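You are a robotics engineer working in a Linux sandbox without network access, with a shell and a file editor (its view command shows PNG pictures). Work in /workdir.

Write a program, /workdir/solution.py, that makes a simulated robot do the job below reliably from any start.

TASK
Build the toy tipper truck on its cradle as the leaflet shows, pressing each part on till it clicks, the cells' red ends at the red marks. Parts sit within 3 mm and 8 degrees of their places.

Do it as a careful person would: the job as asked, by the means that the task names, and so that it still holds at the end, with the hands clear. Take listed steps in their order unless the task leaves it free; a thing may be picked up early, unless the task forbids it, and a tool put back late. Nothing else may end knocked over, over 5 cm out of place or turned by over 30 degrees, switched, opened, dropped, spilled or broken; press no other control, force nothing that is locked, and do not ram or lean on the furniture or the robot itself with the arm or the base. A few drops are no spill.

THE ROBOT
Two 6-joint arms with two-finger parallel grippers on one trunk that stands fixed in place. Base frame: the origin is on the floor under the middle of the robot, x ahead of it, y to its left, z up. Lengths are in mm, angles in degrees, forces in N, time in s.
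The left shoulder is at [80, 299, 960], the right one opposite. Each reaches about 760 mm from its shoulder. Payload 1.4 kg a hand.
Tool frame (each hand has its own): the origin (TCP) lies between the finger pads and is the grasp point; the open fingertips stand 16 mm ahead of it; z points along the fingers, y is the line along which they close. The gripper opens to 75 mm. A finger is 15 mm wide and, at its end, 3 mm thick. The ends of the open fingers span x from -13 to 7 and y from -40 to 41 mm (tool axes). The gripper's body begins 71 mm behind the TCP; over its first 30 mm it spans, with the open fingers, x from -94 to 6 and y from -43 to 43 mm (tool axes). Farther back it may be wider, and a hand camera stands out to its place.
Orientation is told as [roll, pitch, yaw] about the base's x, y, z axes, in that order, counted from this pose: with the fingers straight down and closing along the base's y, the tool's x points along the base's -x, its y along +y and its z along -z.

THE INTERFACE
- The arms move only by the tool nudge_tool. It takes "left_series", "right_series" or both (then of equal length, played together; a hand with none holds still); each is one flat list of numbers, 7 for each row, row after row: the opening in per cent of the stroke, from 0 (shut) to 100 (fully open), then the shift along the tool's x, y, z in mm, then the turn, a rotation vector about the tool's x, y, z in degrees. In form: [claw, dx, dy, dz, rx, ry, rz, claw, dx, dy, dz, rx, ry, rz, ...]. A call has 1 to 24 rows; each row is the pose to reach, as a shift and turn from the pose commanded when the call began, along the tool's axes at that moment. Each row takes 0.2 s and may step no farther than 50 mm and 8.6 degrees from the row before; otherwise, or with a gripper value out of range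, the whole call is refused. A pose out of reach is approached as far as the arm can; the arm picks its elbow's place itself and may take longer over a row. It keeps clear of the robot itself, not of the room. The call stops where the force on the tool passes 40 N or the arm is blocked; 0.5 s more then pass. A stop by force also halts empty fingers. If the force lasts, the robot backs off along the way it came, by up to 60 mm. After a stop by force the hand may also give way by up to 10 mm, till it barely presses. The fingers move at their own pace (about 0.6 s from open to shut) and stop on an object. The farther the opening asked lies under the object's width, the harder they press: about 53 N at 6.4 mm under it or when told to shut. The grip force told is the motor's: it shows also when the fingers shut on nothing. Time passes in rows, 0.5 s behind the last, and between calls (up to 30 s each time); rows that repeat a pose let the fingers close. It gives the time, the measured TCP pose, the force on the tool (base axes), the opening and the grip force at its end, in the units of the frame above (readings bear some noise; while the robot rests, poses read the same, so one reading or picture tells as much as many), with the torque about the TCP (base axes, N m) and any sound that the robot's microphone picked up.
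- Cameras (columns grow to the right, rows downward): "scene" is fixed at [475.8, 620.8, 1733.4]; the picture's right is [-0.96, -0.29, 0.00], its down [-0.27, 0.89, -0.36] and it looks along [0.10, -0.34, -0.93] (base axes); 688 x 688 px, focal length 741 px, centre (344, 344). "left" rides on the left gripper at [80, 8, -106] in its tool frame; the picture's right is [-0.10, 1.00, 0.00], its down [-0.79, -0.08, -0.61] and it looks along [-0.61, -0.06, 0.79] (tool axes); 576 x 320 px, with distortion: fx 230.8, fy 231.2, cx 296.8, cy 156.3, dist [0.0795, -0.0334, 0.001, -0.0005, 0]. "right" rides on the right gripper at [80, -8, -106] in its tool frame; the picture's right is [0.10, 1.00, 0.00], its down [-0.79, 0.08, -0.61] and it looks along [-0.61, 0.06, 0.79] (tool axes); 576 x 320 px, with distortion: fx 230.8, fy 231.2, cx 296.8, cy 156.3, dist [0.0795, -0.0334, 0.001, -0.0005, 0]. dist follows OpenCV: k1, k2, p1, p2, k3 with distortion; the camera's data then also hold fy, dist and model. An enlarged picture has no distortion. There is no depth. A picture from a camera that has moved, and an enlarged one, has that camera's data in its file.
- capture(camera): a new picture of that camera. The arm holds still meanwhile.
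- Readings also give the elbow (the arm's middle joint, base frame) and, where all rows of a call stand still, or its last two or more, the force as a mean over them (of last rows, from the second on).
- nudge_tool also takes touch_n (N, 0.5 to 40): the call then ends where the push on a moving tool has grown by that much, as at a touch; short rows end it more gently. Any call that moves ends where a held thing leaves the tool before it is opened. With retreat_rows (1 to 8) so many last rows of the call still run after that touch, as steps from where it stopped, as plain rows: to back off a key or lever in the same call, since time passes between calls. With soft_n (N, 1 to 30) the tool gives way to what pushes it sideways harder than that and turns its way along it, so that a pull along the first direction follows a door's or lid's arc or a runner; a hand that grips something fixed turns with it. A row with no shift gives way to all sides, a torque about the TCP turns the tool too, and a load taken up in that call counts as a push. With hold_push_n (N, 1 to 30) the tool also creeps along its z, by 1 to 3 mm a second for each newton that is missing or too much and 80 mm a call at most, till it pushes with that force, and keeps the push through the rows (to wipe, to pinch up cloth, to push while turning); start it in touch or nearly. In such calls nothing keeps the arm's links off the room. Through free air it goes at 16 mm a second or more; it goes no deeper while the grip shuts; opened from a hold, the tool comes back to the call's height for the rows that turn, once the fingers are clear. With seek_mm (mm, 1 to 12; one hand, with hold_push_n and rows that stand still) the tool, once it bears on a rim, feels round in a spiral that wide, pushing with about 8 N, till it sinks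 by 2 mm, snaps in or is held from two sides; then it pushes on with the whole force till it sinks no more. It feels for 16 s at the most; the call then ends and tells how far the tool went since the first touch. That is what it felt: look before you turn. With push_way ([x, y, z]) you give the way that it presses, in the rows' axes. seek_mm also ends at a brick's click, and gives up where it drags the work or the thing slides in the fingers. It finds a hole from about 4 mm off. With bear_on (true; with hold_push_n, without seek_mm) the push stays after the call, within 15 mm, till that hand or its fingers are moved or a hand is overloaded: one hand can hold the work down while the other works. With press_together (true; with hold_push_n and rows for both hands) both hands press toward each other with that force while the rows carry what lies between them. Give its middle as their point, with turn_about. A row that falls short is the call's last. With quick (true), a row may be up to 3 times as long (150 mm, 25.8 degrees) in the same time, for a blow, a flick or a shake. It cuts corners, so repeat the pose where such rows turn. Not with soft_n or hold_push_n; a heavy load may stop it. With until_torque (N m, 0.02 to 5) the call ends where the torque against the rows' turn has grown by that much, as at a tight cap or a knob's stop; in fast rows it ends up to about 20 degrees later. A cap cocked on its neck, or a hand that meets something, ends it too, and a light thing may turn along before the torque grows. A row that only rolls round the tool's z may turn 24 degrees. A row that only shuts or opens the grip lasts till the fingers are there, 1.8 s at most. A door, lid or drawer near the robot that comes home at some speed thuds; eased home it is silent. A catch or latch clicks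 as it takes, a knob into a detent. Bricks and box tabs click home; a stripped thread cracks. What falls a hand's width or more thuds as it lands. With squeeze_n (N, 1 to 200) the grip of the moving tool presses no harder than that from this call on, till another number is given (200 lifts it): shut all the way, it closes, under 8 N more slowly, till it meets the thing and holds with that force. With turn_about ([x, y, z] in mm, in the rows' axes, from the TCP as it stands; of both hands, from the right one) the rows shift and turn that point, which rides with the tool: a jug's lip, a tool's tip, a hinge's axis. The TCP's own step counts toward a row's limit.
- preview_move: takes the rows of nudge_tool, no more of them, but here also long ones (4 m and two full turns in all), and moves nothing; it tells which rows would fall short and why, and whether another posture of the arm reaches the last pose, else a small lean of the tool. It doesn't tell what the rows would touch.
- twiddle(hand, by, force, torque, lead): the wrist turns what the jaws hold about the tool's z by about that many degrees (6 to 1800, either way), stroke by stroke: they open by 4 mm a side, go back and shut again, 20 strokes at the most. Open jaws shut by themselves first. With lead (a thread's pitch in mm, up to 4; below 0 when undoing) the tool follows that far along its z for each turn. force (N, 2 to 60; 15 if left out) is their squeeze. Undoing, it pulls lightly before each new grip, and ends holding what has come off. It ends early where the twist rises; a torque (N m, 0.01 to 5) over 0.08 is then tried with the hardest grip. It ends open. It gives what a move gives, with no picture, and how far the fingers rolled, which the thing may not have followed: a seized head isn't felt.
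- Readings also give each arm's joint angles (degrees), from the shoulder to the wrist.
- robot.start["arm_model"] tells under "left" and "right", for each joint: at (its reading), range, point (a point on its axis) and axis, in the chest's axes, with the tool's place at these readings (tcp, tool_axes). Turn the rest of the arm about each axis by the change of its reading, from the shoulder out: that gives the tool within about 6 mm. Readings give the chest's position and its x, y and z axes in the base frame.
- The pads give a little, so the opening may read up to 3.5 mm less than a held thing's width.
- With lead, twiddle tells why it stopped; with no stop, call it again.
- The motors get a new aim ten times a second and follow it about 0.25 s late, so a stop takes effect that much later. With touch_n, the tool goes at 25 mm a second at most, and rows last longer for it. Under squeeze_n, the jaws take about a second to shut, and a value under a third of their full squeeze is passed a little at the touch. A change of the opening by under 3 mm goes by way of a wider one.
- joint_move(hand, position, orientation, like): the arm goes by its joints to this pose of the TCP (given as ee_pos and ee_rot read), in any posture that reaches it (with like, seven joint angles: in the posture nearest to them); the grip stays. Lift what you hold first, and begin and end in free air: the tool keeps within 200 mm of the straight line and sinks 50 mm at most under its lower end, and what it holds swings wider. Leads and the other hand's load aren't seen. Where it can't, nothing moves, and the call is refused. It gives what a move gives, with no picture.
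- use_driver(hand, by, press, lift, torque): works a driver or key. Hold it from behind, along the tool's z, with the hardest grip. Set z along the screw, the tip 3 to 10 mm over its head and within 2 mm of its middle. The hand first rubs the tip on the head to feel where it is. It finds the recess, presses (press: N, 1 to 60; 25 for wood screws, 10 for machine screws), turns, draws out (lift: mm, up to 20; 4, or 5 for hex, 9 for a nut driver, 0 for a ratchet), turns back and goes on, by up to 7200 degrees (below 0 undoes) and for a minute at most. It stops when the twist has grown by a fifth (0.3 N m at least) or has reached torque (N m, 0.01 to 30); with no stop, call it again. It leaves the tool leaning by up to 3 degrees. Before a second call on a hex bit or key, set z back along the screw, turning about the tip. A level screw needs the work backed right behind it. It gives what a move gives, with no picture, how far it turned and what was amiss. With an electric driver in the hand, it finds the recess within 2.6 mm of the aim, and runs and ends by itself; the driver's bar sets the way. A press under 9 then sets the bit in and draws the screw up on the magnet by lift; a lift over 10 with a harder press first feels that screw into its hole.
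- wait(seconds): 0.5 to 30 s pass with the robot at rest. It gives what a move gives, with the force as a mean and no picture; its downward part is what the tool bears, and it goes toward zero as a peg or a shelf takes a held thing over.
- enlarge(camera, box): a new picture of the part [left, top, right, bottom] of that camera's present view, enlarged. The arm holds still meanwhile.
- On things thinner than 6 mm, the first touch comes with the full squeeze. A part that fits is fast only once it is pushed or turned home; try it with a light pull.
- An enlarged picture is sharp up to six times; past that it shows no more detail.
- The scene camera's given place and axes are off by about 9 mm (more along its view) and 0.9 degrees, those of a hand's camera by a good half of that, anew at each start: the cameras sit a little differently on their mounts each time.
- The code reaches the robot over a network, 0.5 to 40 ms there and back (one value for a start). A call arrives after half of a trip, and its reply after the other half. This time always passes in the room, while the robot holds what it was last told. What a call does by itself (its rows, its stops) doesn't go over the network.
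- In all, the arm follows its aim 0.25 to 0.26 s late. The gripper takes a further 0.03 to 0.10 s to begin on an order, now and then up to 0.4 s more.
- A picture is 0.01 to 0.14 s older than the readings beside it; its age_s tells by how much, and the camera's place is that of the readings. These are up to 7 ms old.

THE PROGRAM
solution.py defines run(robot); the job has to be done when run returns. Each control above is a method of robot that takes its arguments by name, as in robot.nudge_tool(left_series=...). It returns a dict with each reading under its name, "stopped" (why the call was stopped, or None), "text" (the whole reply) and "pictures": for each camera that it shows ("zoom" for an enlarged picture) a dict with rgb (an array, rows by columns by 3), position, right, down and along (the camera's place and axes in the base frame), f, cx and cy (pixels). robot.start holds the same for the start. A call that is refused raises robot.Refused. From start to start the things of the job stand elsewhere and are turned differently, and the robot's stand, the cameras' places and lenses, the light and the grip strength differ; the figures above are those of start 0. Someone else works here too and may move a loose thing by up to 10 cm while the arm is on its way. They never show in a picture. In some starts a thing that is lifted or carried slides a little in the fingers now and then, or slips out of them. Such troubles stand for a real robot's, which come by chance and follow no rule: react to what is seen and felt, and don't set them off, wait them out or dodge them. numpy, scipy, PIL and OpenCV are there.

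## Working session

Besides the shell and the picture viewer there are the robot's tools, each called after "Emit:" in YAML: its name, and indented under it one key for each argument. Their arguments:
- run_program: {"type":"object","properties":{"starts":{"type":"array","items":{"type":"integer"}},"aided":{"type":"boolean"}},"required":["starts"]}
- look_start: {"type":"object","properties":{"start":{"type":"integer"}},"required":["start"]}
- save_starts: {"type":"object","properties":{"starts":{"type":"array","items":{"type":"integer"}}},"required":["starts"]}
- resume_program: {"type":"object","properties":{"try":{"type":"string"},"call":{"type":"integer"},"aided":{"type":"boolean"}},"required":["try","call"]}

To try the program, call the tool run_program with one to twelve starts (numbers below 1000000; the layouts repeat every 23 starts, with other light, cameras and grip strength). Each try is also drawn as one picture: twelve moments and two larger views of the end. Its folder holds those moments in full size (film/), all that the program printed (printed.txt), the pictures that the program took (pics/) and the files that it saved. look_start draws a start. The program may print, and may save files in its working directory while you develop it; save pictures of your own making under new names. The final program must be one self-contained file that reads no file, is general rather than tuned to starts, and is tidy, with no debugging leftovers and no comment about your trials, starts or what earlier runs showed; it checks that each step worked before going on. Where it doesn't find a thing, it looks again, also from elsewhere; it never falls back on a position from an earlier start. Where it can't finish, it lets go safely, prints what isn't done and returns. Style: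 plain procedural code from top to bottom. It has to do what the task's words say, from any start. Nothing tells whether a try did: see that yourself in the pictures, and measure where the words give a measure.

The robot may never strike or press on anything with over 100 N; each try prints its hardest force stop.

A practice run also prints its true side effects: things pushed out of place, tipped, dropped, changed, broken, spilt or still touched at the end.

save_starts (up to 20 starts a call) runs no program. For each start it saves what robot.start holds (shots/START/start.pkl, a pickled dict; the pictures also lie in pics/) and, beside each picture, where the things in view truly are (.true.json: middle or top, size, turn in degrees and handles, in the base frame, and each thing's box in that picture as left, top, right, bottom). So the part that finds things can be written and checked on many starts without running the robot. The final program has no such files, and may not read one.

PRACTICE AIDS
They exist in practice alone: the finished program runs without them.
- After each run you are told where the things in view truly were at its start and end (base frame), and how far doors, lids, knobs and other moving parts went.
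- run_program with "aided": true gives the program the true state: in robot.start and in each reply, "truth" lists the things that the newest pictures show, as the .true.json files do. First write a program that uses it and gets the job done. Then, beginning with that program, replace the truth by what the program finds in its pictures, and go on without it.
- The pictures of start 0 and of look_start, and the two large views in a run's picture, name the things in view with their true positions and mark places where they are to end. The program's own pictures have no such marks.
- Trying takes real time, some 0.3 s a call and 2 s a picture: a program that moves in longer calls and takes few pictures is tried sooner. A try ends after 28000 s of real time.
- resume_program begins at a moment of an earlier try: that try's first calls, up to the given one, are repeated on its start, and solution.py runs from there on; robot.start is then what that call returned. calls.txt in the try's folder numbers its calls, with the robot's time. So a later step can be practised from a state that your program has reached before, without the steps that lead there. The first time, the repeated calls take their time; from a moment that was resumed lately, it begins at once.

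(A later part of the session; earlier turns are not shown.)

```bash
cd /workdir; cat src/3_see.py src/4_arm.py
```

```text
# ---------------------------------------------------------------- fitting shapes to pictures

BINS = 12


def find_edges(rgb):
    """Sub-pixel edge points of a picture, the angles of their normals and their strengths."""
    image = cv2.GaussianBlur(rgb.astype(np.float32), (0, 0), 1.0)
    gx, gy = (cv2.Sobel(image, -1, dx, 1 - dx) / 8 for dx in (1, 0))
    xx, xy, yy = (cv2.GaussianBlur(m.mean(2), (0, 0), 0.6) for m in (gx * gx, gx * gy, gy * gy))
    angle = np.arctan2(2 * xy, xx - yy) / 2
    strength = np.sqrt(np.hypot(xx - yy, 2 * xy))
    floor = np.maximum(2.2 * np.percentile(strength, 40), 0.5 + 0.007 * image.mean(2))
    rows, cols = np.indices(strength.shape, np.float32)
    nx, ny = np.cos(angle), np.sin(angle)
    ahead, behind = (cv2.remap(strength, cols + s * nx, rows + s * ny, cv2.INTER_LINEAR) for s in (1, -1))
    ridge = (strength > floor) & (strength > ahead) & (strength >= behind)
    ridge[:2] = ridge[-2:] = ridge[:, :2] = ridge[:, -2:] = False
    off = (ahead - behind)[ridge] / (2 * (2 * strength - ahead - behind)[ridge])
    places = np.c_[cols[ridge] + off * nx[ridge], rows[ridge] + off * ny[ridge]] + 0.5
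    return places, angle[ridge], (strength / floor)[ridge]


def edge_keys(pixels, angles):
    return np.c_[pixels, 4 * np.cos(2 * angles), 4 * np.sin(2 * angles)]


def set_edges(view, places, angles, strengths):
    view.places, view.angles, view.strengths = places, angles, strengths
    view.tree = cKDTree(edge_keys(places, angles))


def make_view(picture, balance=1):
    view = SimpleNamespace(rgb=picture["rgb"], size=np.array(picture["rgb"].shape[1::-1]), f=picture["f"],
                           centre=np.array([picture["cx"], picture["cy"]]),
                           pose=from_axes(*(picture[k] for k in ("position", "right", "down", "along"))),
                           balance=balance, blockers=[], maps={})
    set_edges(view, *find_edges(view.rgb))
    return view


def project(view, points):
    local = apply(inv(view.pose), points)
    return view.centre + view.f * local[..., :2] / np.maximum(local[..., 2:], 1)


def cells_of(view, pixels):
    """Rows and columns of pixels; those outside the picture fall on its rim."""
    return tuple(pixels[..., k].clip(0, view.size[k] - 1).astype(int) for k in (1, 0))


def colour_map(view, colour):
    """Which pixels show a colour, or any of several."""
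    if colour not in view.maps:
        balanced = (view.rgb / 255 * view.balance).clip(0, 1).astype(np.float32)
        hsv = cv2.cvtColor(cv2.GaussianBlur(balanced, (0, 0), 0.8), cv2.COLOR_RGB2HSV)
        hsv[..., 0] = (hsv[..., 0] + 60) % 360 - 60
        hsv[..., 1] *= np.minimum(hsv[..., 2] / 0.33, 1)
        mask = np.any([((hsv >= COLOURS[one][::2]) & (hsv <= np.add(COLOURS[one][1::2], 0.001))).all(2)
                       for one in colour.split()], 0)
        mask[[0, -1]] = mask[:, [0, -1]] = False
        view.maps[colour] = mask
    return view.maps[colour]


def shows(view, colour, points):
    return colour_map(view, colour)[cells_of(view, project(view, points))]


def edge_map(view, width):
    """For each direction, how much nearer each pixel is to such an edge than its surroundings are."""
    if width not in view.maps:
        layers = []
        for k in range(BINS):
            near = abs(wrap(view.angles - k * np.pi / BINS, np.pi)) < 0.27
            layer = 0
            for least in (1, 3):
                free = np.ones(view.rgb.shape[:2], np.uint8)
                free[cells_of(view, view.places[near & (view.strengths > least)])] = 0
                distance = np.minimum(cv2.distanceTransform(free, cv2.DIST_L2, 3), 10 * width)
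                layer = layer + np.exp(-0.5 * (distance / width) ** 2) / 2
            layer -= 0.7 * cv2.blur(layer, (int(8 * width) + 9,) * 2)
            layer[[0, -1]] = layer[:, [0, -1]] = 0
            layers.append(layer)
        view.maps[width] = np.array(layers)
    return view.maps[width]


def in_sight(view, points, blockers):
    """The numbers of the points that lie in the picture and behind none of the blockers."""
    pixels = project(view, points)
    keep = np.flatnonzero(((pixels > 3) & (pixels < view.size - 3)).all(1))
    for form, place in blockers:
        keep = keep[~hidden(apply(inv(place), points[keep]), apply(inv(place), view.pose[:3, 3]), form)]
    return keep


def visible_edges(form, pose, view):
    """Points about 4 pixels apart on the edges that a view shows, and their directions (shape's frame)."""
    points, along = edge_points(form, apply(inv(pose), view.pose[:3, 3]), 4 / view.f)
    keep = in_sight(view, apply(pose, points), view.blockers + [(form, pose)])
    return points[keep], along[keep]


def image_edges(view, points, along):
    """Pixels of edge points and the angles of their edges' normals in the picture."""
    pixels = project(view, points)
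    tangent = project(view, points + 0.1 * along) - pixels
    return pixels, np.arctan2(tangent[..., 0], -tangent[..., 1])


def match_edges(view, pixels, angles):
    """For each edge point: its normal, the miss along it to the nearest like edge of the picture, and how
    far off that edge is. An edge of the picture counts only for the nearest of two that run side by side."""
    normals = np.c_[np.cos(angles), np.sin(angles)]
    keys = edge_keys(pixels, angles)
    apart, index = view.tree.query(keys)
    miss = ((view.places[index] - pixels) * normals).sum(1)
    hits = pixels + normals * miss[:, None]
    rivals = cKDTree(keys).query(edge_keys(hits, angles), k=4)[1].clip(0, len(keys) - 1)
    offset = hits[:, None] - pixels[rivals]
    across = abs((offset * normals[rivals]).sum(2))
    beside = (length(offset) ** 2 - across ** 2 < 7) & (abs(np.cos(angles[rivals] - angles[:, None])) > 0.95)
    taken = (beside & (across + 0.3 < abs(miss)[:, None])).any(1)
    return normals, miss, np.where(taken, 99, apart)


def pixel_rates(view, place, state, points):
    pixels = project(view, apply(place(state), points))
    return np.stack([(project(view, apply(place(state + 0.01 * e), points)) - pixels) / 0.01
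                     for e in np.eye(len(state))], -1)


def direction_bins(angles):
    return np.rint(angles * BINS / np.pi).astype(int) % BINS


def search(place, count, sights):
    """The best states of a swarm that narrows down on maps of the pictures' edges."""
    rng, start, seen = np.random.default_rng(0), np.zeros(count), []
    pose = place(start)
    for form, view in sights:
        points, along = visible_edges(form, pose, view)
        some = rng.permutation(len(points))[:350]
        pixels, angles = image_edges(view, apply(pose, points[some]), along[some] @ pose[:3, :3].T)
        seen.append((view, pixels, pixel_rates(view, place, start, points[some]), direction_bins(angles)))
    rates = np.vstack([s[2] for s in seen]).reshape(-1, count)
    if len(rates) < 20:
        return []
    sensitivity = rates.T @ rates / len(rates)
    swarm = rng.normal(size=(3000, count)) * 1.2
    for width in [w for w in (8, 5, 3) if w ** 2 < np.trace(sensitivity)] + [2, 1.3]:
        score = -1.5 * (swarm ** 2).sum(1)
        for view, pixels, rate, bins in seen:
            moved = pixels + (swarm @ rate.reshape(-1, count).T).reshape(len(swarm), -1, 2)
            score += edge_map(view, width)[(bins, *cells_of(view, moved))].sum(1)
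        best = swarm[np.argsort(-score)[:100]]
        spread = np.linalg.cholesky(np.linalg.inv(sensitivity / (0.5 * width) ** 2 + 4 * np.eye(count)))
        swarm = np.vstack([best, np.repeat(best, 12, 0) + rng.normal(size=(1200, count)) @ spread.T])
    chosen = []
    for state in best:
        if all((state - other) @ sensitivity @ (state - other) > 4 for other in chosen):
            chosen.append(state)
    return chosen[:3]


def refine(place, state, sights):
    """Least squares on the distances to the pictures' edges."""
    for widths in ((2.5, 2, 1.5, 1.2), (1.2, 1, 0.8, 0.8, 0.8)):
        seen = [(view, *visible_edges(form, place(state), view)) for form, view in sights]
        for width in widths:
            information, pull, found, pose = np.eye(len(state)), -state, np.zeros(0), place(state)
            for view, points, along in (s for s in seen if len(s[1]) > 4):
                pixels, angles = image_edges(view, apply(pose, points), along @ pose[:3, :3].T)
                normals, miss, apart = match_edges(view, pixels, angles)
                rates = np.einsum("ni,nik->nk", normals, pixel_rates(view, place, state, points))
                scale = view.f / length(apply(pose, points) - view.pose[:3, 3])
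                width_here = width * np.maximum(1, 0.4 * scale)
                fits = (apart < 2 + 2 * width_here) / (1 + (miss / width_here) ** 2) ** 2
                weight = fits / (0.6 + (0.6 * scale) ** 2)
                information += (rates.T * weight) @ rates
                pull = pull + rates.T @ (weight * miss)
                found = np.r_[found, fits * (apart < 2 + width_here)]
            state = state + np.linalg.solve(information, pull)
    return SimpleNamespace(pose=place(state), state=state, information=information, count=len(found),
                           share=(found.sum() - 0.5 * state @ state) / max(len(found), 30))


def fit(sights, pose, spread, pivot=None):
    """Fit one pose to pairs of a shape and a view. spread: how far it may be off along and about the pivot's axes,
    as six figures or as the columns of a matrix. The result's share tells how much of its edges is there."""
    pivot = pose if pivot is None else pivot
    axes = spread if np.ndim(spread) == 2 else np.diag(spread)[:, np.array(spread) > 0]
    rest = inv(pivot) @ pose

    def place(state):
        return pivot @ from_six(axes @ state) @ rest

    starts = [np.zeros(axes.shape[1])] + search(place, axes.shape[1], sights)
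    return max((refine(place, state, sights) for state in starts), key=lambda result: result.share)


def facing_spots(view, sort, pose):
    """The colours and places (in its frame) of those spots of a thing that it doesn't hide from the view."""
    colours, spots = (np.array(column) for column in zip(*sort.spots))
    eye = apply(inv(pose), view.pose[:3, 3])
    facing = ~hidden(spots + 6 * eye / length(eye), eye, sort.form)
    facing[0] |= not facing.any()
    return colours[facing], spots[facing]


def colour_share(view, sort, pose):
    """How many of a thing's coloured spots show, less how much of its main colour lies all round it."""
    colours, spots = facing_spots(view, sort, pose)
    spots = apply(pose, spots)
    shown = [shows(view, colours[k], spots[k]) for k in in_sight(view, spots, view.blockers)]
    outline = cv2.convexHull(project(view, apply(pose, sort.form.corners)).astype(np.float32))[:, 0]
    outward = outline - outline.mean(0)
    around = outline + outward / length(outward)[:, None] * 5 * view.f / length((pose - view.pose)[:3, 3])
    main_colour = colour_map(view, sort.spots[0][0])
    return np.sum(shown) / max(len(shown), 1) - 0.5 * main_colour[cells_of(view, around)].mean()


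def detect(view, sort, candidates, count, least=0.62):
    """The likeliest poses of a sort of thing by colours and edges. candidates: turns, each with places to try."""
    scores, poses = [], []
    for turned, places in (candidate for candidate in candidates if len(candidate[1])):
        spots = zip(*facing_spots(view, sort, shift(*places.mean(0)) @ turned))
        shown = np.mean([shows(view, colour, places + apply(turned, spot)) for colour, spot in spots], 0)
        places, shown = places[shown > least], shown[shown > least]
        if not len(places):
            continue
        eye = apply(inv(shift(*places.mean(0)) @ turned), view.pose[:3, 3])
        points, along = edge_points(sort.form, eye, 1.5 / length(eye))
        some = np.random.default_rng(0).permutation(len(points))[:250]
        some = some[~hidden(points[some], eye, sort.form)][:90]
        pixels, angles = image_edges(view, places[:, None] + apply(turned, points[some]), along[some] @ turned[:3, :3].T)
        near = edge_map(view, max(2, round(1.8 * view.f / length(eye))))
        score = near[(direction_bins(angles), *cells_of(view, pixels))].mean(1) + 0.7 * shown
        scores += list(np.sort(score)[-60:])
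        poses += [shift(*place) @ turned for place in places[np.argsort(score)[-60:]]]
    poses, chosen = np.reshape(poses, (-1, 4, 4))[np.argsort(scores)[::-1]], []
    while len(poses) and len(chosen) < count:
        chosen.append(poses[0])
        apart = length(apply(poses - poses[0], [sort.middle])[:, 0])
        poses = poses[(apart > 14) | (length(gap(poses, poses[0])[:, 3:]) > 50)]
    return chosen


def detect_upright(view, name, places, count):
    """The likeliest poses of a kind of thing that stands upright near any of these places, with their scores."""
    sort = KINDS[name]
    places = places[shows(view, sort.spots[0][0], places + sort.spots[0][1])]
    poses = detect(view, sort, [(turn(z=angle), places) for angle in np.arange(0, sort.period, 7.5)], 5 + 2 * count)
    fits = [fit([(sort.form, view)], pose, (3, 3, 0, 0, 0, 5 * (sort.period > 1))) for pose in poses]
    return best_apart([(f.share + colour_share(view, sort, f.pose), f.pose) for f in fits])[:count]


def best_apart(results, least=13):
    """Scored poses from the best down, without those that lie at the place of a better one."""
    chosen = []
    for score, pose in sorted(results, key=lambda result: -result[0]):
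        if all(length((pose - other)[:2, 3]) >= least for _, other in chosen):
            chosen.append((score, pose))
    return chosen


# ---------------------------------------------------------------- the arm

JOINTS = [0, 1, 3, 4, 5, 6]
STIFFNESS = np.array([80, 80, 80, 10, 10, 10])  # N m for each radian
SLIDING = np.array([0.2, 0.95, 0.7, 0.55, 0.33, 0.3])  # how far friction holds a moving joint behind its command
STICKING = np.array([0.3, 1.2, 1.25, 0.9, 0.5, 0.45])  # and a resting one
STROKE = 75
BENT = 32  # with the elbow straighter than this, the arm moves coarsely and its readings mislead
DOWN = np.array([0.0, 0, -1])


class Trouble(Exception):
    """A step went otherwise than it should."""


def make_arm(start, side):
    model = start["arm_model"][side]
    chest = np.subtract(start[side + "_ee_pos"], model["tcp"])
    points, axes = np.array(model["point"])[JOINTS] + chest, np.array(model["axis"])[JOINTS]
    axes /= length(axes)[:, None]
    twists = np.zeros((6, 4, 4))
    twists[:, :3, :3], twists[:, :3, 3] = np.cross(np.eye(3), axes[:, None]), np.cross(points, axes)
    return SimpleNamespace(points=points, axes=axes, twists=twists, at=np.array(model["at"])[JOINTS],
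                           limits=np.array(model["range"])[JOINTS].T,
                           tool=from_axes(model["tcp"] + chest, *model["tool_axes"]))


def forward(arm, joints):
    """Tool poses in the base frame for joint angles, and how the tool shifts and turns with each joint."""
    angles = np.radians(joints - arm.at)[..., None, None]
    links = np.eye(4) + np.sin(angles) * arm.twists + (1 - np.cos(angles)) * (arm.twists @ arm.twists)
    for k in range(1, 6):
        links[..., k, :, :] = links[..., k - 1, :, :] @ links[..., k, :, :]
    poses = links[..., 5, :, :] @ arm.tool
    axes, points = ((links[..., :3, :3] @ v[..., None])[..., 0] for v in (arm.axes, arm.points))
    levers = poses[..., None, :3, 3] - points - links[..., :3, 3]
    return poses, np.swapaxes(np.concatenate([np.radians(np.cross(axes, levers)), axes], -1), -1, -2)


def solve(arm, goals, joints):
    """Joint angles for tool poses in the base frame, and how far they keep from the joints' ends."""
    weights = np.array([1, 1, 1, 3, 3, 3])
    joints = np.broadcast_to(joints, goals.shape[:-2] + (6,))
    for _ in range(22):
        poses, rates = forward(arm, joints)
        miss, rates = gap(goals, poses) * weights, rates * weights[:, None]
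        if length(miss).max() < 0.01:
            break
        across = np.swapaxes(rates, -1, -2)
        step = np.linalg.solve(across @ rates + 0.02 * np.eye(6), across @ miss[..., None])[..., 0]
        joints = joints + step * np.minimum(1, 30 / abs(step).max(-1, keepdims=True).clip(1e-9))
        joints[..., 2], joints[..., 5] = joints[..., 2].clip(18), wrap(joints[..., 5])
    room = np.minimum(joints - arm.limits[0] - [0, 0, 20, 0, 8, 0], arm.limits[1] - [0, 0, 0, 0, 8, 0] - joints)
    return joints, np.where(length(miss) < 0.1, room.min(-1), -99)


def tool_pose(job, joints=None, errors=None):
    """Where the tool truly is. errors: of the six joint readings, of the base's pose and of the tool's."""
    errors = job.errors if errors is None else errors
    read = forward(job.arm, (job.joints if joints is None else joints) + errors[:6])[0]
    return from_six(errors[6:12]) @ job.base @ read @ from_six(errors[12:])


def reach(job, goals, near=None):
    """The joint readings at which the tool truly has these poses, and the room left in the joints."""
    goals = inv(from_six(job.errors[6:12]) @ job.base) @ goals @ inv(from_six(job.errors[12:]))
    if near is None:
        near = np.tile([0.0, 40, 70, 40, 90, 0], goals.shape[:-2] + (1,))
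        outward = goals[..., :3, 3] - 150 * goals[..., :3, 2] - job.arm.points[0]
        near[..., 0] = -np.degrees(np.arctan2(outward[..., 1], outward[..., 0]))
    joints, room = solve(job.arm, goals, near)
    return joints - job.errors[:6], room


def joints_for(job, goal, near=None):
    joints, room = reach(job, goal, near)
    if room < -3.5:
        raise Trouble("the hand can't reach there")
    return joints


def take_readings(job, reply):
    read = shift(*reply["left_ee_pos"]) @ turn(*reply["left_ee_rot"]) @ turn(y=180)
    joints = np.array(reply["left_joint angles"])[JOINTS]
    job.joints = solve(job.arm, read, joints)[0] if abs(joints[2] - 14) > 8 else joints
    job.width, job.reply = reply["left_width"], reply
    job.force = job.base[:3, :3] @ reply.get("left_mean force", reply["left_wrist_force"])


def send(job, commands, touching=False, **options):
    """Play joint commands as rows, with more rows put in where the steps are long."""
    rows = []
    for last, command in zip([job.command] + list(commands), commands):
        step = to_six(inv(forward(job.arm, last)[0]) @ forward(job.arm, command)[0])
        count = int(max(length(step[:3]) / 35, length(step[3:]) / 6.5, abs(command - last).max() / 6)) + 1
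        rows += list(np.linspace(last, command, count + 1)[1:].clip(job.arm.limits[0] + 1, job.arm.limits[1] - 1))
    for first in range(0, len(rows), 20):
        part = np.array(rows[first:first + 20])
        steps = to_six(inv(forward(job.arm, job.command)[0]) @ forward(job.arm, part)[0])
        series = np.c_[np.full(len(part), np.clip(100 * job.opening / STROKE, 0, 100)), steps]
        take_readings(job, job.robot.nudge_tool(left_series=series.ravel().tolist(), **options))
        job.command = part[-1]
        check_reply(job, touching)


def listen(job, reply):
    """Keep track of whether the part in work has clicked home, and of whether it came off again."""
    for sound in re.findall(r"\b(snap|pop)\b", reply["text"]):
        job.clicked = sound == "snap"


def check_reply(job, touching=False):
    """A lost part is trouble, and so is a stop, unless the hand was meant to touch something."""
    listen(job, job.reply)
    if job.reply["stopped"]:
        job.command = job.joints
    if job.held and ("left the tool" in str(job.reply["stopped"]) or job.width < job.held_width / 3):
        thing, job.held = job.held, None
        thing.pose, thing.lost = tool_pose(job) @ job.in_hand, True
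        raise Trouble(f"the {thing.name} left the fingers")
    if job.reply["stopped"] and not touching:
        raise Trouble(job.reply["stopped"])


def jump(job, joints):
    """Go to joint angles through free air. Afterwards the commanded pose is known exactly."""
    pose = forward(job.arm, joints)[0] @ turn(y=180)
    angles = Rotation.from_matrix(pose[:3, :3]).as_euler("xyz", degrees=True)
    try:
        take_readings(job, job.robot.joint_move(hand="left", position=pose[:3, 3].tolist(), orientation=angles.tolist(),
                                                like=np.insert(joints, 2, 0).tolist()))
    except job.robot.Refused:
        return send(job, [joints])
    job.command = joints
    check_reply(job)


def leads(job, path):
    """How far the commands must run ahead of a path for the joints to follow it in spite of friction."""
    lead, result = (job.command - job.joints).clip(-STICKING, STICKING), []
    turned = job.joints
    for joints in path:
        moving = abs(joints - turned) > 0.04
        lead = np.where(moving, np.sign(joints - turned) * SLIDING, lead)
        turned = np.where(moving, joints, turned)
        result.append(lead)
    return np.array(result)


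def follow(job, path, **options):
    send(job, path + leads(job, path), **options)


def line(job, start, goal, near, step):
    """Joint angles along the straight way from one tool pose to another, as far as it lies within easy reach."""
    way = to_six(inv(start) @ goal)
    count = int(max(length(way[:3]), 4 * length(way[3:])) / step) + 1
    joints, room = reach(job, np.array([start @ from_six(way * (k + 1) / count) for k in range(count)]), near)
    if room[-1] < -3.5:
        raise Trouble("the hand can't reach there")
    return joints[(room >= -3.5) & (joints[:, 2] >= min(joints[-1, 2] - 2, BENT))]


def glide(job, goal):
    follow(job, line(job, tool_pose(job), goal, job.joints, 10))


def settle(job, goal, way, across, along):
    """Come to a pose along a way, anew and with a corrected lead till it is met that well across and along it.
    Joints that would stick take a run-up first. Gives the lead of the commands over the joints."""
    path = line(job, shift(*-way * [12, 12, 26]) @ goal, goal, job.joints, 7)
    motion = path[-1] - path[0]
    sense = np.where(abs(motion) > 0.1, np.sign(motion), 1)
    run_up = path[0] - sense * (2.4 * STICKING - abs(motion)).clip(0)
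    lead = 0.8 * SLIDING * sense
    for gain, leeway in ((0.6, 1), (0.4, 1.2), (0.3, 1.4), (0.3, 1.8), (0.3, 2.2), (0, 1)):
        send(job, np.vstack([path[0], run_up, run_up, path[0], path]) + lead)
        miss = gap(goal, tool_pose(job))[:3]
        if length(np.cross(miss, way)) < across * leeway and abs(miss @ way) < along * leeway:
            break
        lead = lead + gain * (path[-1] - job.joints).clip(-STICKING, STICKING)
    return lead


def jaws(job, opening, **options):
    job.opening = opening
    send(job, [job.command], **options)


def push_lead(job, joints, force):
    """How far the commands must run ahead of the soft joints for the tool to push with a force."""
    rates = np.degrees(forward(job.arm, joints)[1][:3]) / 1000
    return np.degrees(rates.T @ job.base[:3, :3].T @ force / STIFFNESS)
```

```bash
cd /workdir; cat src/5_look.py src/6_plan.py
```

```text
# ---------------------------------------------------------------- looking

BODY = box(-94, 8, -65, 65, -120, -60)


def joined(things):
    return shape([apply(thing.pose, solid) for thing in things for solid in KINDS[thing.name].form.solids])


def middle_of(thing):
    return apply(thing.pose, KINDS[thing.name].middle)


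def truck(job):
    return [thing for thing in job.things if thing.fitted]


def hand_shape(width):
    return shape(finger_solids(width) + carriage_solids(width) + [BODY])


def look(job, points, camera="left"):
    """An enlarged picture that takes in these points, and what hides things in it."""
    lens, tool = job.robot.start["pictures"][camera], tool_pose(job)
    pose, least = (tool @ job.eye, 0.3) if camera == "left" else (job.scene, 0.2)
    size = np.array(lens["rgb"].shape[1::-1])
    local = apply(inv(pose), points)
    pixels = ([lens["cx"], lens["cy"]] + 1.03 * lens["f"] * local[:, :2] / local[:, 2:].clip(20)).clip(0, size)
    half = size * np.clip(((np.ptp(pixels, axis=0) + 30) / size).max(), least, 1) / 2
    middle = ((pixels.min(0) + pixels.max(0)) / 2).clip(half, size - half)
    frame = np.r_[middle - half, middle + half].round().astype(int).tolist()
    reply = job.robot.enlarge(camera=camera, box=frame)
    listen(job, reply)
    view = make_view(reply["pictures"]["zoom"], job.balance[camera])
    view.pose = pose
    if job.held:
        job.held.pose = tool @ job.in_hand
    view.hand = (hand_shape(job.width), tool)
    return block(job, view, [])


def block(job, view, leave_out):
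    """The view with the hand and all things but these as what may hide something."""
    view.blockers = [view.hand] + [(KINDS[thing.name].form, thing.pose) for thing in others(job, *leave_out)]
    return view


def others(job, *things):
    return [thing for thing in job.things if not thing.lost and all(thing is not t for t in things)]


def calibrate_eye(job):
    """Find how the camera sits on the hand from how the fingers show in it."""
    sights = []
    for opening in (STROKE, 45, 22):
        jaws(job, opening)
        view = look(job, apply(tool_pose(job), box(-10, 10, -opening / 2 - 8, opening / 2 + 8, -25, 22)))
        view.pose, view.blockers = job.eye, []
        sights.append((shape(finger_solids(job.width)), view))
    result = fit(sights, np.eye(4), (7, 5, 7, 0.4, 0.4, 0.4))
    if result.share > 0.3:
        job.eye = inv(result.pose) @ job.eye
    return result.share > 0.3


def first_doubt(job):
    """The covariance of the arm's errors before any look. Those of the joints turn the hand by some degrees,
    but leave the fingertips nearly in place."""
    spread = np.diag([1.2, 2.2, 2.2, 2.8, 2, 3, 15, 15, 18, 0.3, 0.3, 1.2, 2, 2, 2, 0.5, 0.5, 0.5])
    spread[6:9, :6] = -job.base[:3, :3] @ forward(job.arm, job.joints)[1][:3] @ spread[:6, :6]
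    return spread @ spread.T


def locate_hand(job, view):
    """Correct the arm's errors by how the cradle and the truck show in a view (a Kalman step).
    Where they don't show well within the expected spread, a wider one is tried."""
    tool = tool_pose(job)
    job.doubt += np.diag(np.r_[np.full(6, 0.1), np.zeros(12)] ** 2)
    rates = np.transpose([gap(tool, tool_pose(job, errors=job.errors + 0.01 * e)) / 0.01 for e in np.eye(18)])
    spread = np.linalg.cholesky(rates @ job.doubt @ rates.T)
    sights, pivot = [(joined(truck(job)), block(job, view, truck(job)))], shift(*tool[:3, 3])
    result, scale = fit(sights, np.eye(4), spread, pivot), 1
    if result.share < 0.42:
        wider = fit(sights, np.eye(4), 3 * spread, pivot)
        result, scale = (wider, 3) if wider.share > max(result.share + 0.08, 0.3) else (result, 1)
    if result.share < 0.22:
        return False
    gain = job.doubt @ rates.T @ inv(spread).T
    job.errors = job.errors + scale * gain @ result.state
    job.doubt -= gain @ (np.eye(6) - scale ** 2 * inv(result.information)) @ gain.T
    view.pose, view.hand = tool_pose(job) @ job.eye, (view.hand[0], tool_pose(job))
    if job.held:
        job.held.pose[:] = tool_pose(job) @ job.in_hand
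    return True


def corners(things, margin=0):
    """The corners of boxes round things."""
    return np.vstack([apply(t.pose, box(*np.c_[KINDS[t.name].low - margin, KINDS[t.name].high + margin].ravel()))
                      for t in things])


def locate_truck(job, view):
    """Correct the arm's errors, and follow the truck through the play that it has in the cradle."""
    if not locate_hand(job, view):
        raise Trouble("the truck doesn't show as it should")
    parts = truck(job)[1:]
    if parts:
        result = fit([(joined(parts), block(job, view, parts))], np.eye(4), (0.5, 0.5, 0, 0, 0, 0.3), parts[0].pose)
        for part in parts:
            part.pose[:] = result.pose @ part.pose


def locate(job, view, thing, spread, pivot=None):
    return fit([(KINDS[thing.name].form, block(job, view, [thing]))], thing.pose, spread, pivot)


def locate_held(job, view):
    """Find how the held thing lies between the fingers, unless the truck hides it. It may have slid or turned."""
    if len(visible_edges(KINDS[job.held.name].form, job.held.pose, block(job, view, [job.held]))[0]) < 35:
        return
    pads = tool_pose(job) @ shift(z=8)
    askew = 10 if job.held.name == "beacon" else 1.5
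    kept, slid = (locate(job, view, job.held, spread, pads)
                  for spread in ((0.6, 0.4, 0.6, 0.5, 0.8, 0.5), (4, 0.8, 4, askew, 9, askew)))
    margin = 0.6 * kept.share if job.held.name == "axle" else 0.08  # its bevels fit in more than one way
    result = slid if slid.share > kept.share + margin else kept
    if result.share < 0.22:
        result = locate(job, view, job.held, (8, 1, 8, askew, 20, askew), pads)
    if result.share < 0.22:
        raise Trouble(f"the {job.held.name} doesn't show in the fingers")
    job.held.pose[:] = result.pose
    job.in_hand = inv(tool_pose(job)) @ result.pose


def right_way_round(view, pose):
    """A wheel's pose, turned round if need be: its hole is darker than the face round it, its hub is lighter.
    One that hangs level at the height of the rods sits on a rod, with its hole inward."""
    if abs(pose[2, 3] - 50) < 8 and abs(pose[2, 1]) < 0.3:
        return pose if pose[1, 1] * pose[1, 3] < 0 else pose @ turn(z=180)
    side = np.sign(apply(inv(pose), view.pose[:3, 3])[1])
    if not len(in_sight(view, apply(pose, [(0, 8 * side, 0)]), view.blockers)):
        return pose
    rings = (round_bar(1, (0, 0), *((8 * side, r) for r in radii)) for radii in ((0, 0.6, 1.2), (5, 7, 9, 10.5)))
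    middle, face = (np.percentile(view.rgb[cells_of(view, project(view, apply(pose, ring)))][:, :2].mean(1), 15)
                    for ring in rings)
    return pose if (middle < 0.95 * face) == (side > 0) else pose @ turn(z=180)


# ---------------------------------------------------------------- keeping clear

TIP, ROOT = finger_solids(0)[:2]
FINGER_SKIN = np.vstack([skin([TIP, np.maximum(ROOT, [6, -99, -99])], 3), skin([ROOT], 7),
                         skin(carriage_solids(0)[:1], 14)])
BODY_SKIN = skin([BODY, box(-80, -10, -35, 35, -200, -120)], 16)
CAMERA_SKIN = skin([box(-13, 13, -13, 13, -27, 0)], 7)
TABLE = np.array([0, 0, 1, 0])
LEAFLET = np.array([0, -0.866, 0.5, 54])  # the plane that the leaflet leans behind


def hand_skin(job, width):
    finger = FINGER_SKIN + [0, width / 2, 0]
    return np.vstack([finger, finger * [1, -1, 1], BODY_SKIN, apply(job.eye, CAMERA_SKIN)])


def clearance(tools, points, things, most=20, planes=(TABLE, LEAFLET)):
    """For each tool pose, how far points that ride on the tool keep from table, leaflet and things."""
    least = np.full(len(tools), float(most))
    for plane in planes:
        local = plane @ tools
        least = np.minimum(least, (local[:, :3] @ points.T).min(1) + local[:, 3])
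    for thing in things:
        form = KINDS[thing.name].form
        middle = (form.corners.min(0) + form.corners.max(0)) / 2
        radius = length(form.corners - middle).max() + most
        poses = inv(thing.pose) @ tools
        centres = apply(inv(poses), [middle])[:, 0]
        pose, point = np.nonzero((centres ** 2).sum(1)[:, None] - 2 * centres @ points.T + (points ** 2).sum(1) < radius ** 2)
        local = np.einsum("nij,nj->ni", poses[pose, :3, :3], points[point]) + poses[pose, :3, 3]
        np.minimum.at(least, pose, distance(local, form, most))
    return least


def raised(job, joints, height):
    """Joint angles that have the tool higher, and leaning more if they must."""
    for lean in (0, 6, 12, 20, 30):
        tool = tool_pose(job, joints)
        axis = np.cross(tool[:3, 3] - apply(job.base, job.arm.points[0]), [0, 0, 1])
        goal = shift(*tool[:3, 3] + [0, 0, height]) @ from_six(np.r_[0, 0, 0, lean * axis / length(axis)]) @ shift(*-tool[:3, 3]) @ tool
        higher, room = reach(job, goal, joints)
        if room > 1 and higher[2] > min(joints[2] - 2, BENT + 6):
            return higher
    return joints - [0, height / 9, 0, 0, 0, 0]


def travel(job, goal):
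    """Go to joint angles, by as low a way as keeps the hand and what it holds clear of everything."""
    points = hand_skin(job, job.width)
    if job.held:
        points = np.vstack([points, apply(job.in_hand, KINDS[job.held.name].skin)])
    heights = (0, 30, 60, 100, 150)
    ups, downs = ([raised(job, joints, h) if h else joints for h in heights] for joints in (job.joints, goal))
    ways = []
    for up, down in sorted(np.ndindex(5, 5), key=sum):
        corners = [job.joints, ups[up], downs[down], goal]
        legs = [np.linspace(a, b, int(length((b - a) * [10, 9, 7, 4, 4, 2]) / 18) + 2)[1:]
                for a, b in zip(corners, corners[1:]) if abs(a - b).max() > 0.01]
        tools = tool_pose(job, np.vstack([job.joints] + legs))
        clear = clearance(tools, points, others(job, job.held))
        wanted = np.minimum(16, np.minimum(*(clear[k] - 3 + 0.2 * length((tools - tools[k])[:, :3, 3]) for k in (0, -1))))
        ways.append(((clear - wanted).min(), legs))
        if ways[-1][0] >= 0:
            break
    for leg in max(ways, key=lambda way: way[0])[1]:
        follow(job, np.vstack([leg[1:-1:2], leg[-1]]))
    jump(job, job.joints)


def approach(job, goal, offset):
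    """Travel to a tool pose shifted by an offset, or by as much of it as the arm reaches."""
    travel(job, line(job, shift(*offset) @ goal, goal, None, 2)[0])


def hover(job, goal):
    """Travel to a tool pose, or to one as much nearer to the shoulder as the elbow needs to stay well bent."""
    toward = apply(job.base, job.arm.points[0]) - goal[:3, 3]
    goals = np.array([shift(*share * toward) @ goal for share in np.arange(0, 0.2, 0.01)])
    travel(job, joints_for(job, goals[reach(job, goals)[1].clip(max=20).argmax()]))


def hand_pose(anchor, azimuth, tilt, roll=0):
    """The tool pose that has the fingertips' lower corner at the anchor. The fingers lean from straight down
    by tilt toward the azimuth, and that plane is rolled about the azimuth's line."""
    return shift(*anchor) @ turn(z=azimuth) @ turn(x=roll) @ turn(y=180 - tilt) @ shift(-6.5, 0, -16)


def grips(name, far=False):
    """Ways to hold a kind of thing: the tool's poses in its frame, the widths between the pads and demerits.
    With far, also those that reach farthest and serve only to fetch it nearer."""
    def ways(width, anchors, azimuths, tilts, best, twist=0, roll=0, demerit=0.0):
        return [(turn(z=azimuth) @ hand_pose((-back, side, height), twist, tilt, roll), width,
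                 demerit + abs(tilt - best) / 25 + (twist + roll) / 20 + k / 5)
                for k, (back, side, height) in enumerate(anchors) for azimuth in azimuths for tilt in tilts]

    if name == "chassis":
        found = (ways(54, [(50, 0, 8)], [180], range(10, 55, 4), 24)
                 + ways(54, [(10, 0, 6)], [0], range(0, 49, 4), 20, demerit=1))
    elif name == "axle":
        found = ways(30, [(6, 0, 8.5)], [0, 180], range(20, 53, 4), 28)
    elif name == "gearbox":
        found = (ways(26, [(-1, 0, 12.5), (3, 0, 12.5)], [180], range(0, 57, 4), 36)
                 + ways(26, [(6, 0, 12.5)], [0], range(0, 49, 4), 20))
    elif name == "cell":
        found = ways(14, [(5, 0, -3.5)], [0, 180], range(-12, 49, 4), 24)
    elif name == "cover":
        found = ways(54, [(6, 0, 9)], [0, 180], range(10, 59, 4), 30)
    elif name == "wheel":
        found = (ways(44, [(4, 0, -5), (0, 0, -5), (-3, 0, -5)], [90, -90], range(16, 53, 4), 30)
                 + ways(44, [(-5.5, 0, -5), (-7.5, 0, -5)], [-90], range(40, 55, 2), 40, demerit=0.6))
    elif name == "cab":
        found = (ways(52, [(4, 0, 30)], [180, 0], range(10, 67, 4), 34)
                 + ways(52, [(16, 0, 30)], [180], range(50, 67, 2), 34))
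    elif name == "bed":
        found = ways(58, [(0, 0, 14), (20, 0, 16), (40, 0, 22)], [180], range(10, 63, 4), 34)
        found += far * ways(3, [(39, 27.5, 33)], [180], range(40, 69, 2), 40, demerit=1)
        for twist in far * (0, 12, 24):
            found += ways(3, [(6, -59.5, 33)], [90], range(40, 69, 2), 40, twist=twist, demerit=1)
    else:
        found = ways(16, [(3, 0, 4)], range(-45, 46, 15), range(12, 53, 4), 28)
        for roll, back, height in far * ((0, 3, 6), (0, 0, 7.5), (12, 0, 7.5), (18, 0, 7.5), (24, 0, 7.5), (29, 0, 8)):
            found += ways(16, [(back, 0, height)], [-0.8 * roll], np.arange(50, 59, 0.5), 28, roll=roll, demerit=1 - back / 5)
    return [np.array(column) for column in zip(*found)]


def grips_all_round(name, pose):
    """Ways to hold a thing that lies anyhow, told as by grips: from all sides that have the fingers point down."""
    spins = range(-60, 91, 30) if on_end(name, pose) else [0]
    found = []
    for axis, width, place in HANDLES[name]:
        for spin, sense, depth in product(spins, (0, 180), (5, 1) if name in AXES else (5, 1, -3.5)):
            handle = spun(name, spin) @ shift(*place) @ turn(z=sense + 90 * (axis == 0))
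            ways = (handle @ turn(y=angle) @ shift(z=depth - 16) for angle in range(0, 360, 3))
            found += [(way, width, (5 - depth) / 6 + abs(spin) / 200) for way in ways
                      if -0.68 < -(pose @ way)[2, 0] < 0.82 and (pose @ way)[2, 2] < -0.56]
    return [np.array(column) for column in zip(*found)]


def squared(grip):
    """A grip as it is once the pads have turned flat faces square to themselves."""
    pad, across = apply(grip, [3, 0, 10]), grip[:3, 1]
    return shift(*pad) @ from_six(np.r_[0, 0, 0, np.degrees(np.cross(across, across.round()))]) @ shift(*-pad) @ grip


def rate(job, thing, tools, widths, spare, way=DOWN, force=0):
    """A mark in mm for how well the hand can hold a thing at these tool poses, having come along a way."""
    joints, room = reach(job, tools)
    for k in np.flatnonzero(room > 0) if force else ():
        pushing = joints[k] + push_lead(job, joints[k], force * way)
        room[k] = min(room[k], (pushing - job.arm.limits[0]).min(), (job.arm.limits[1] - pushing).min())
    before, room_before = reach(job, shift(*-18 * way) @ tools, joints)
    elbow = np.minimum(joints, before)[:, 2] + min(job.errors[2], 0)
    marks = np.min([room, room_before + 3, 0.5 + (elbow - BENT) / 10, (elbow - BENT + 6) / 2], 0).clip(max=8)
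    for width in set(widths):
        points = hand_skin(job, min(width + spare, STROKE))
        for back in (0, 14):
            some = np.flatnonzero((widths == width) & (marks > -4))
            clear = clearance(shift(*-back * way) @ tools[some], points, others(job, thing), 8)
            marks[some] = np.minimum(marks[some], clear)
    return marks


def merit(*marks):
    """One figure for several marks: the least counts most, and little is gained past 3 mm."""
    return np.minimum(np.min(np.broadcast_arrays(*marks), 0), 3) + 0.05 * sum(marks)


def seat_pose(seat, offset=np.eye(4)):
    """Where a part is to be; an offset is taken about its origin, along the axes of what it sits on."""
    return seat.on.pose @ shift(*seat.place) @ offset @ seat.turned


def rate_seats(job, thing, seats, poses, widths):
    """A mark for each seat and each grip."""
    return np.array([rate(job, thing, seat_pose(seat) @ poses, widths, 3, seat.way, seat.most) for seat in seats])


def table_room(job, tools, widths):
    """How far the hand keeps from the table at tool poses."""
    return clearance(tools, hand_skin(job, min(widths.max() + 12, STROKE)), [], 8, [TABLE])


def resting_places(job, thing, lie):
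    """Free places to set a thing down in a lie, and their demerits: spots on the table where parts lay,
    and the holders of its kind."""
    known = [other for other in job.things if other.name in PARTS and other.home is not None]
    spots = [middle_of(new_thing(other.name, other.home))[:2] for other in known if not KINDS[other.name].rest]
    spots.sort(key=lambda spot: length(spot - apply(job.base, job.arm.points[0])[:2]))
    places = [shift(*spot) @ turn(z=angle) @ lying(thing.name, lie) for spot in spots[:4] for angle in range(0, 360, 12)]
    held = KINDS[thing.name].rest and lie == UPRIGHT
    holders = [other.home @ turn(z=angle) for other in known if held and other.name == thing.name for angle in (0, 180)]
    demerits = np.r_[np.full(len(places), 2.0 * bool(held)), np.zeros(len(holders))]
    places = np.array(places + holders)
    obstacles = [other for other in others(job, thing) if other.name != "holder"]
    free = clearance(places, KINDS[thing.name].skin, obstacles, 12, [LEAFLET])
    return places[free >= free.max() - 3], demerits[free >= free.max() - 3]


def onward(job, thing, seats, lie):
    """The grips that take a thing on from a lie, as grips tells them, and marks for them where they lead:
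    at a seat, or on the table in a better lie."""
    if lie == UPRIGHT:
        poses, widths, demerits = grips(thing.name)
        return poses, widths, demerits, rate_seats(job, thing, seats, poses, widths).max(0)
    poses, widths, demerits = grips_all_round(thing.name, lying(thing.name, lie))
    marks = np.max([table_room(job, lying(thing.name, better) @ poses, widths)
                    for better in better_lies(thing.name, lie)], 0)
    return poses, widths, demerits, np.minimum(marks, table_room(job, lying(thing.name, lie) @ poses, widths))


def staging(job, thing, seats, lie, poses, widths):
    """For each of these grips, the merit and the pose of the best place to set the thing down in a lie,
    from where it can be taken on."""
    next_poses, next_widths, demerits, marks = onward(job, thing, seats, lie)
    places, drawbacks = resting_places(job, thing, lie)
    again = np.max([merit(rate(job, thing, places @ next_poses[k], next_widths[[k] * len(places)], 12), marks[k])
                    - demerits[k] for k in np.argsort(demerits - merit(marks))[:4]], 0) - drawbacks
    places, again = (values[np.argsort(-again)[:480 // len(poses)]] for values in (places, again))
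    merits = np.array([again + merit(rate(job, thing, places @ pose, np.full(len(places), width), 12))
                       for pose, width in zip(poses, widths)])
    return merits.max(1), places[merits.argmax(1)]


def out_of_reach(job, thing):
    """Whether it is the beacon, standing so far off that only the fingertips get to it."""
    far = length((thing.pose[:3, 3] - apply(job.base, job.arm.points[0]))[:2]) > 640
    return far and thing.name == "beacon" and lie_of(thing) == UPRIGHT


def choose_grip(job, thing, seats):
    """The best grip for a thing where it lies, and its width. Unless it serves at a seat, also the lie
    in which it is to set the thing down first."""
    lie, spare = lie_of(thing), 14 if thing.name == "cover" else 8  # a touch on its rim would tip the cover over
    here = np.array([-99])
    if lie == UPRIGHT:
        poses, widths, demerits, seated = onward(job, thing, seats, lie)
        here = rate(job, thing, thing.pose @ poses, widths, spare)
        direct = merit(here, seated) - demerits
        best = direct.argmax()
        good = thing.taken or direct[best] > (merit(8, seated) - demerits).max() - 2
        if good and here[best] > 0.5 and seated[best] > min(0.5, seated.max() - 1):
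            return poses[best], widths[best], None
        poses, widths, demerits = grips(thing.name, far=True)
        here = rate(job, thing, thing.pose @ poses, widths, spare)
        if out_of_reach(job, thing) and here.max() > -2:
            return poses[(merit(here) - demerits).argmax()], widths[0], lie
    if here.max() < 1.5:
        more = grips_all_round(thing.name, thing.pose)
        marks = rate(job, None, thing.pose @ more[0], more[1], spare)
        if lie != UPRIGHT or marks.max() > here.max() + 0.7:
            (poses, widths, demerits), here = more, marks
    for aim in better_lies(thing.name, lie) + [lie]:
        marks = np.minimum(here, table_room(job, lying(thing.name, aim) @ poses, widths))
        if marks.max() > (-5 if aim == lie else 1):
            some = np.flatnonzero(marks > min(marks.max() - 0.7, 3))
            some = some[np.argsort(demerits[some], kind="stable")][:48]
            some = some[::len(some) // 12 + 1]
            later = staging(job, thing, seats, aim, poses[some], widths[some])[0]
            best = some[(merit(here[some]) - 0.5 * demerits[some] + later).argmax()]
            if aim == lie or later.max() > 1.5:
                return poses[best], widths[best], aim
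    raise Trouble(f"the hand can't get at the {thing.name}")
```

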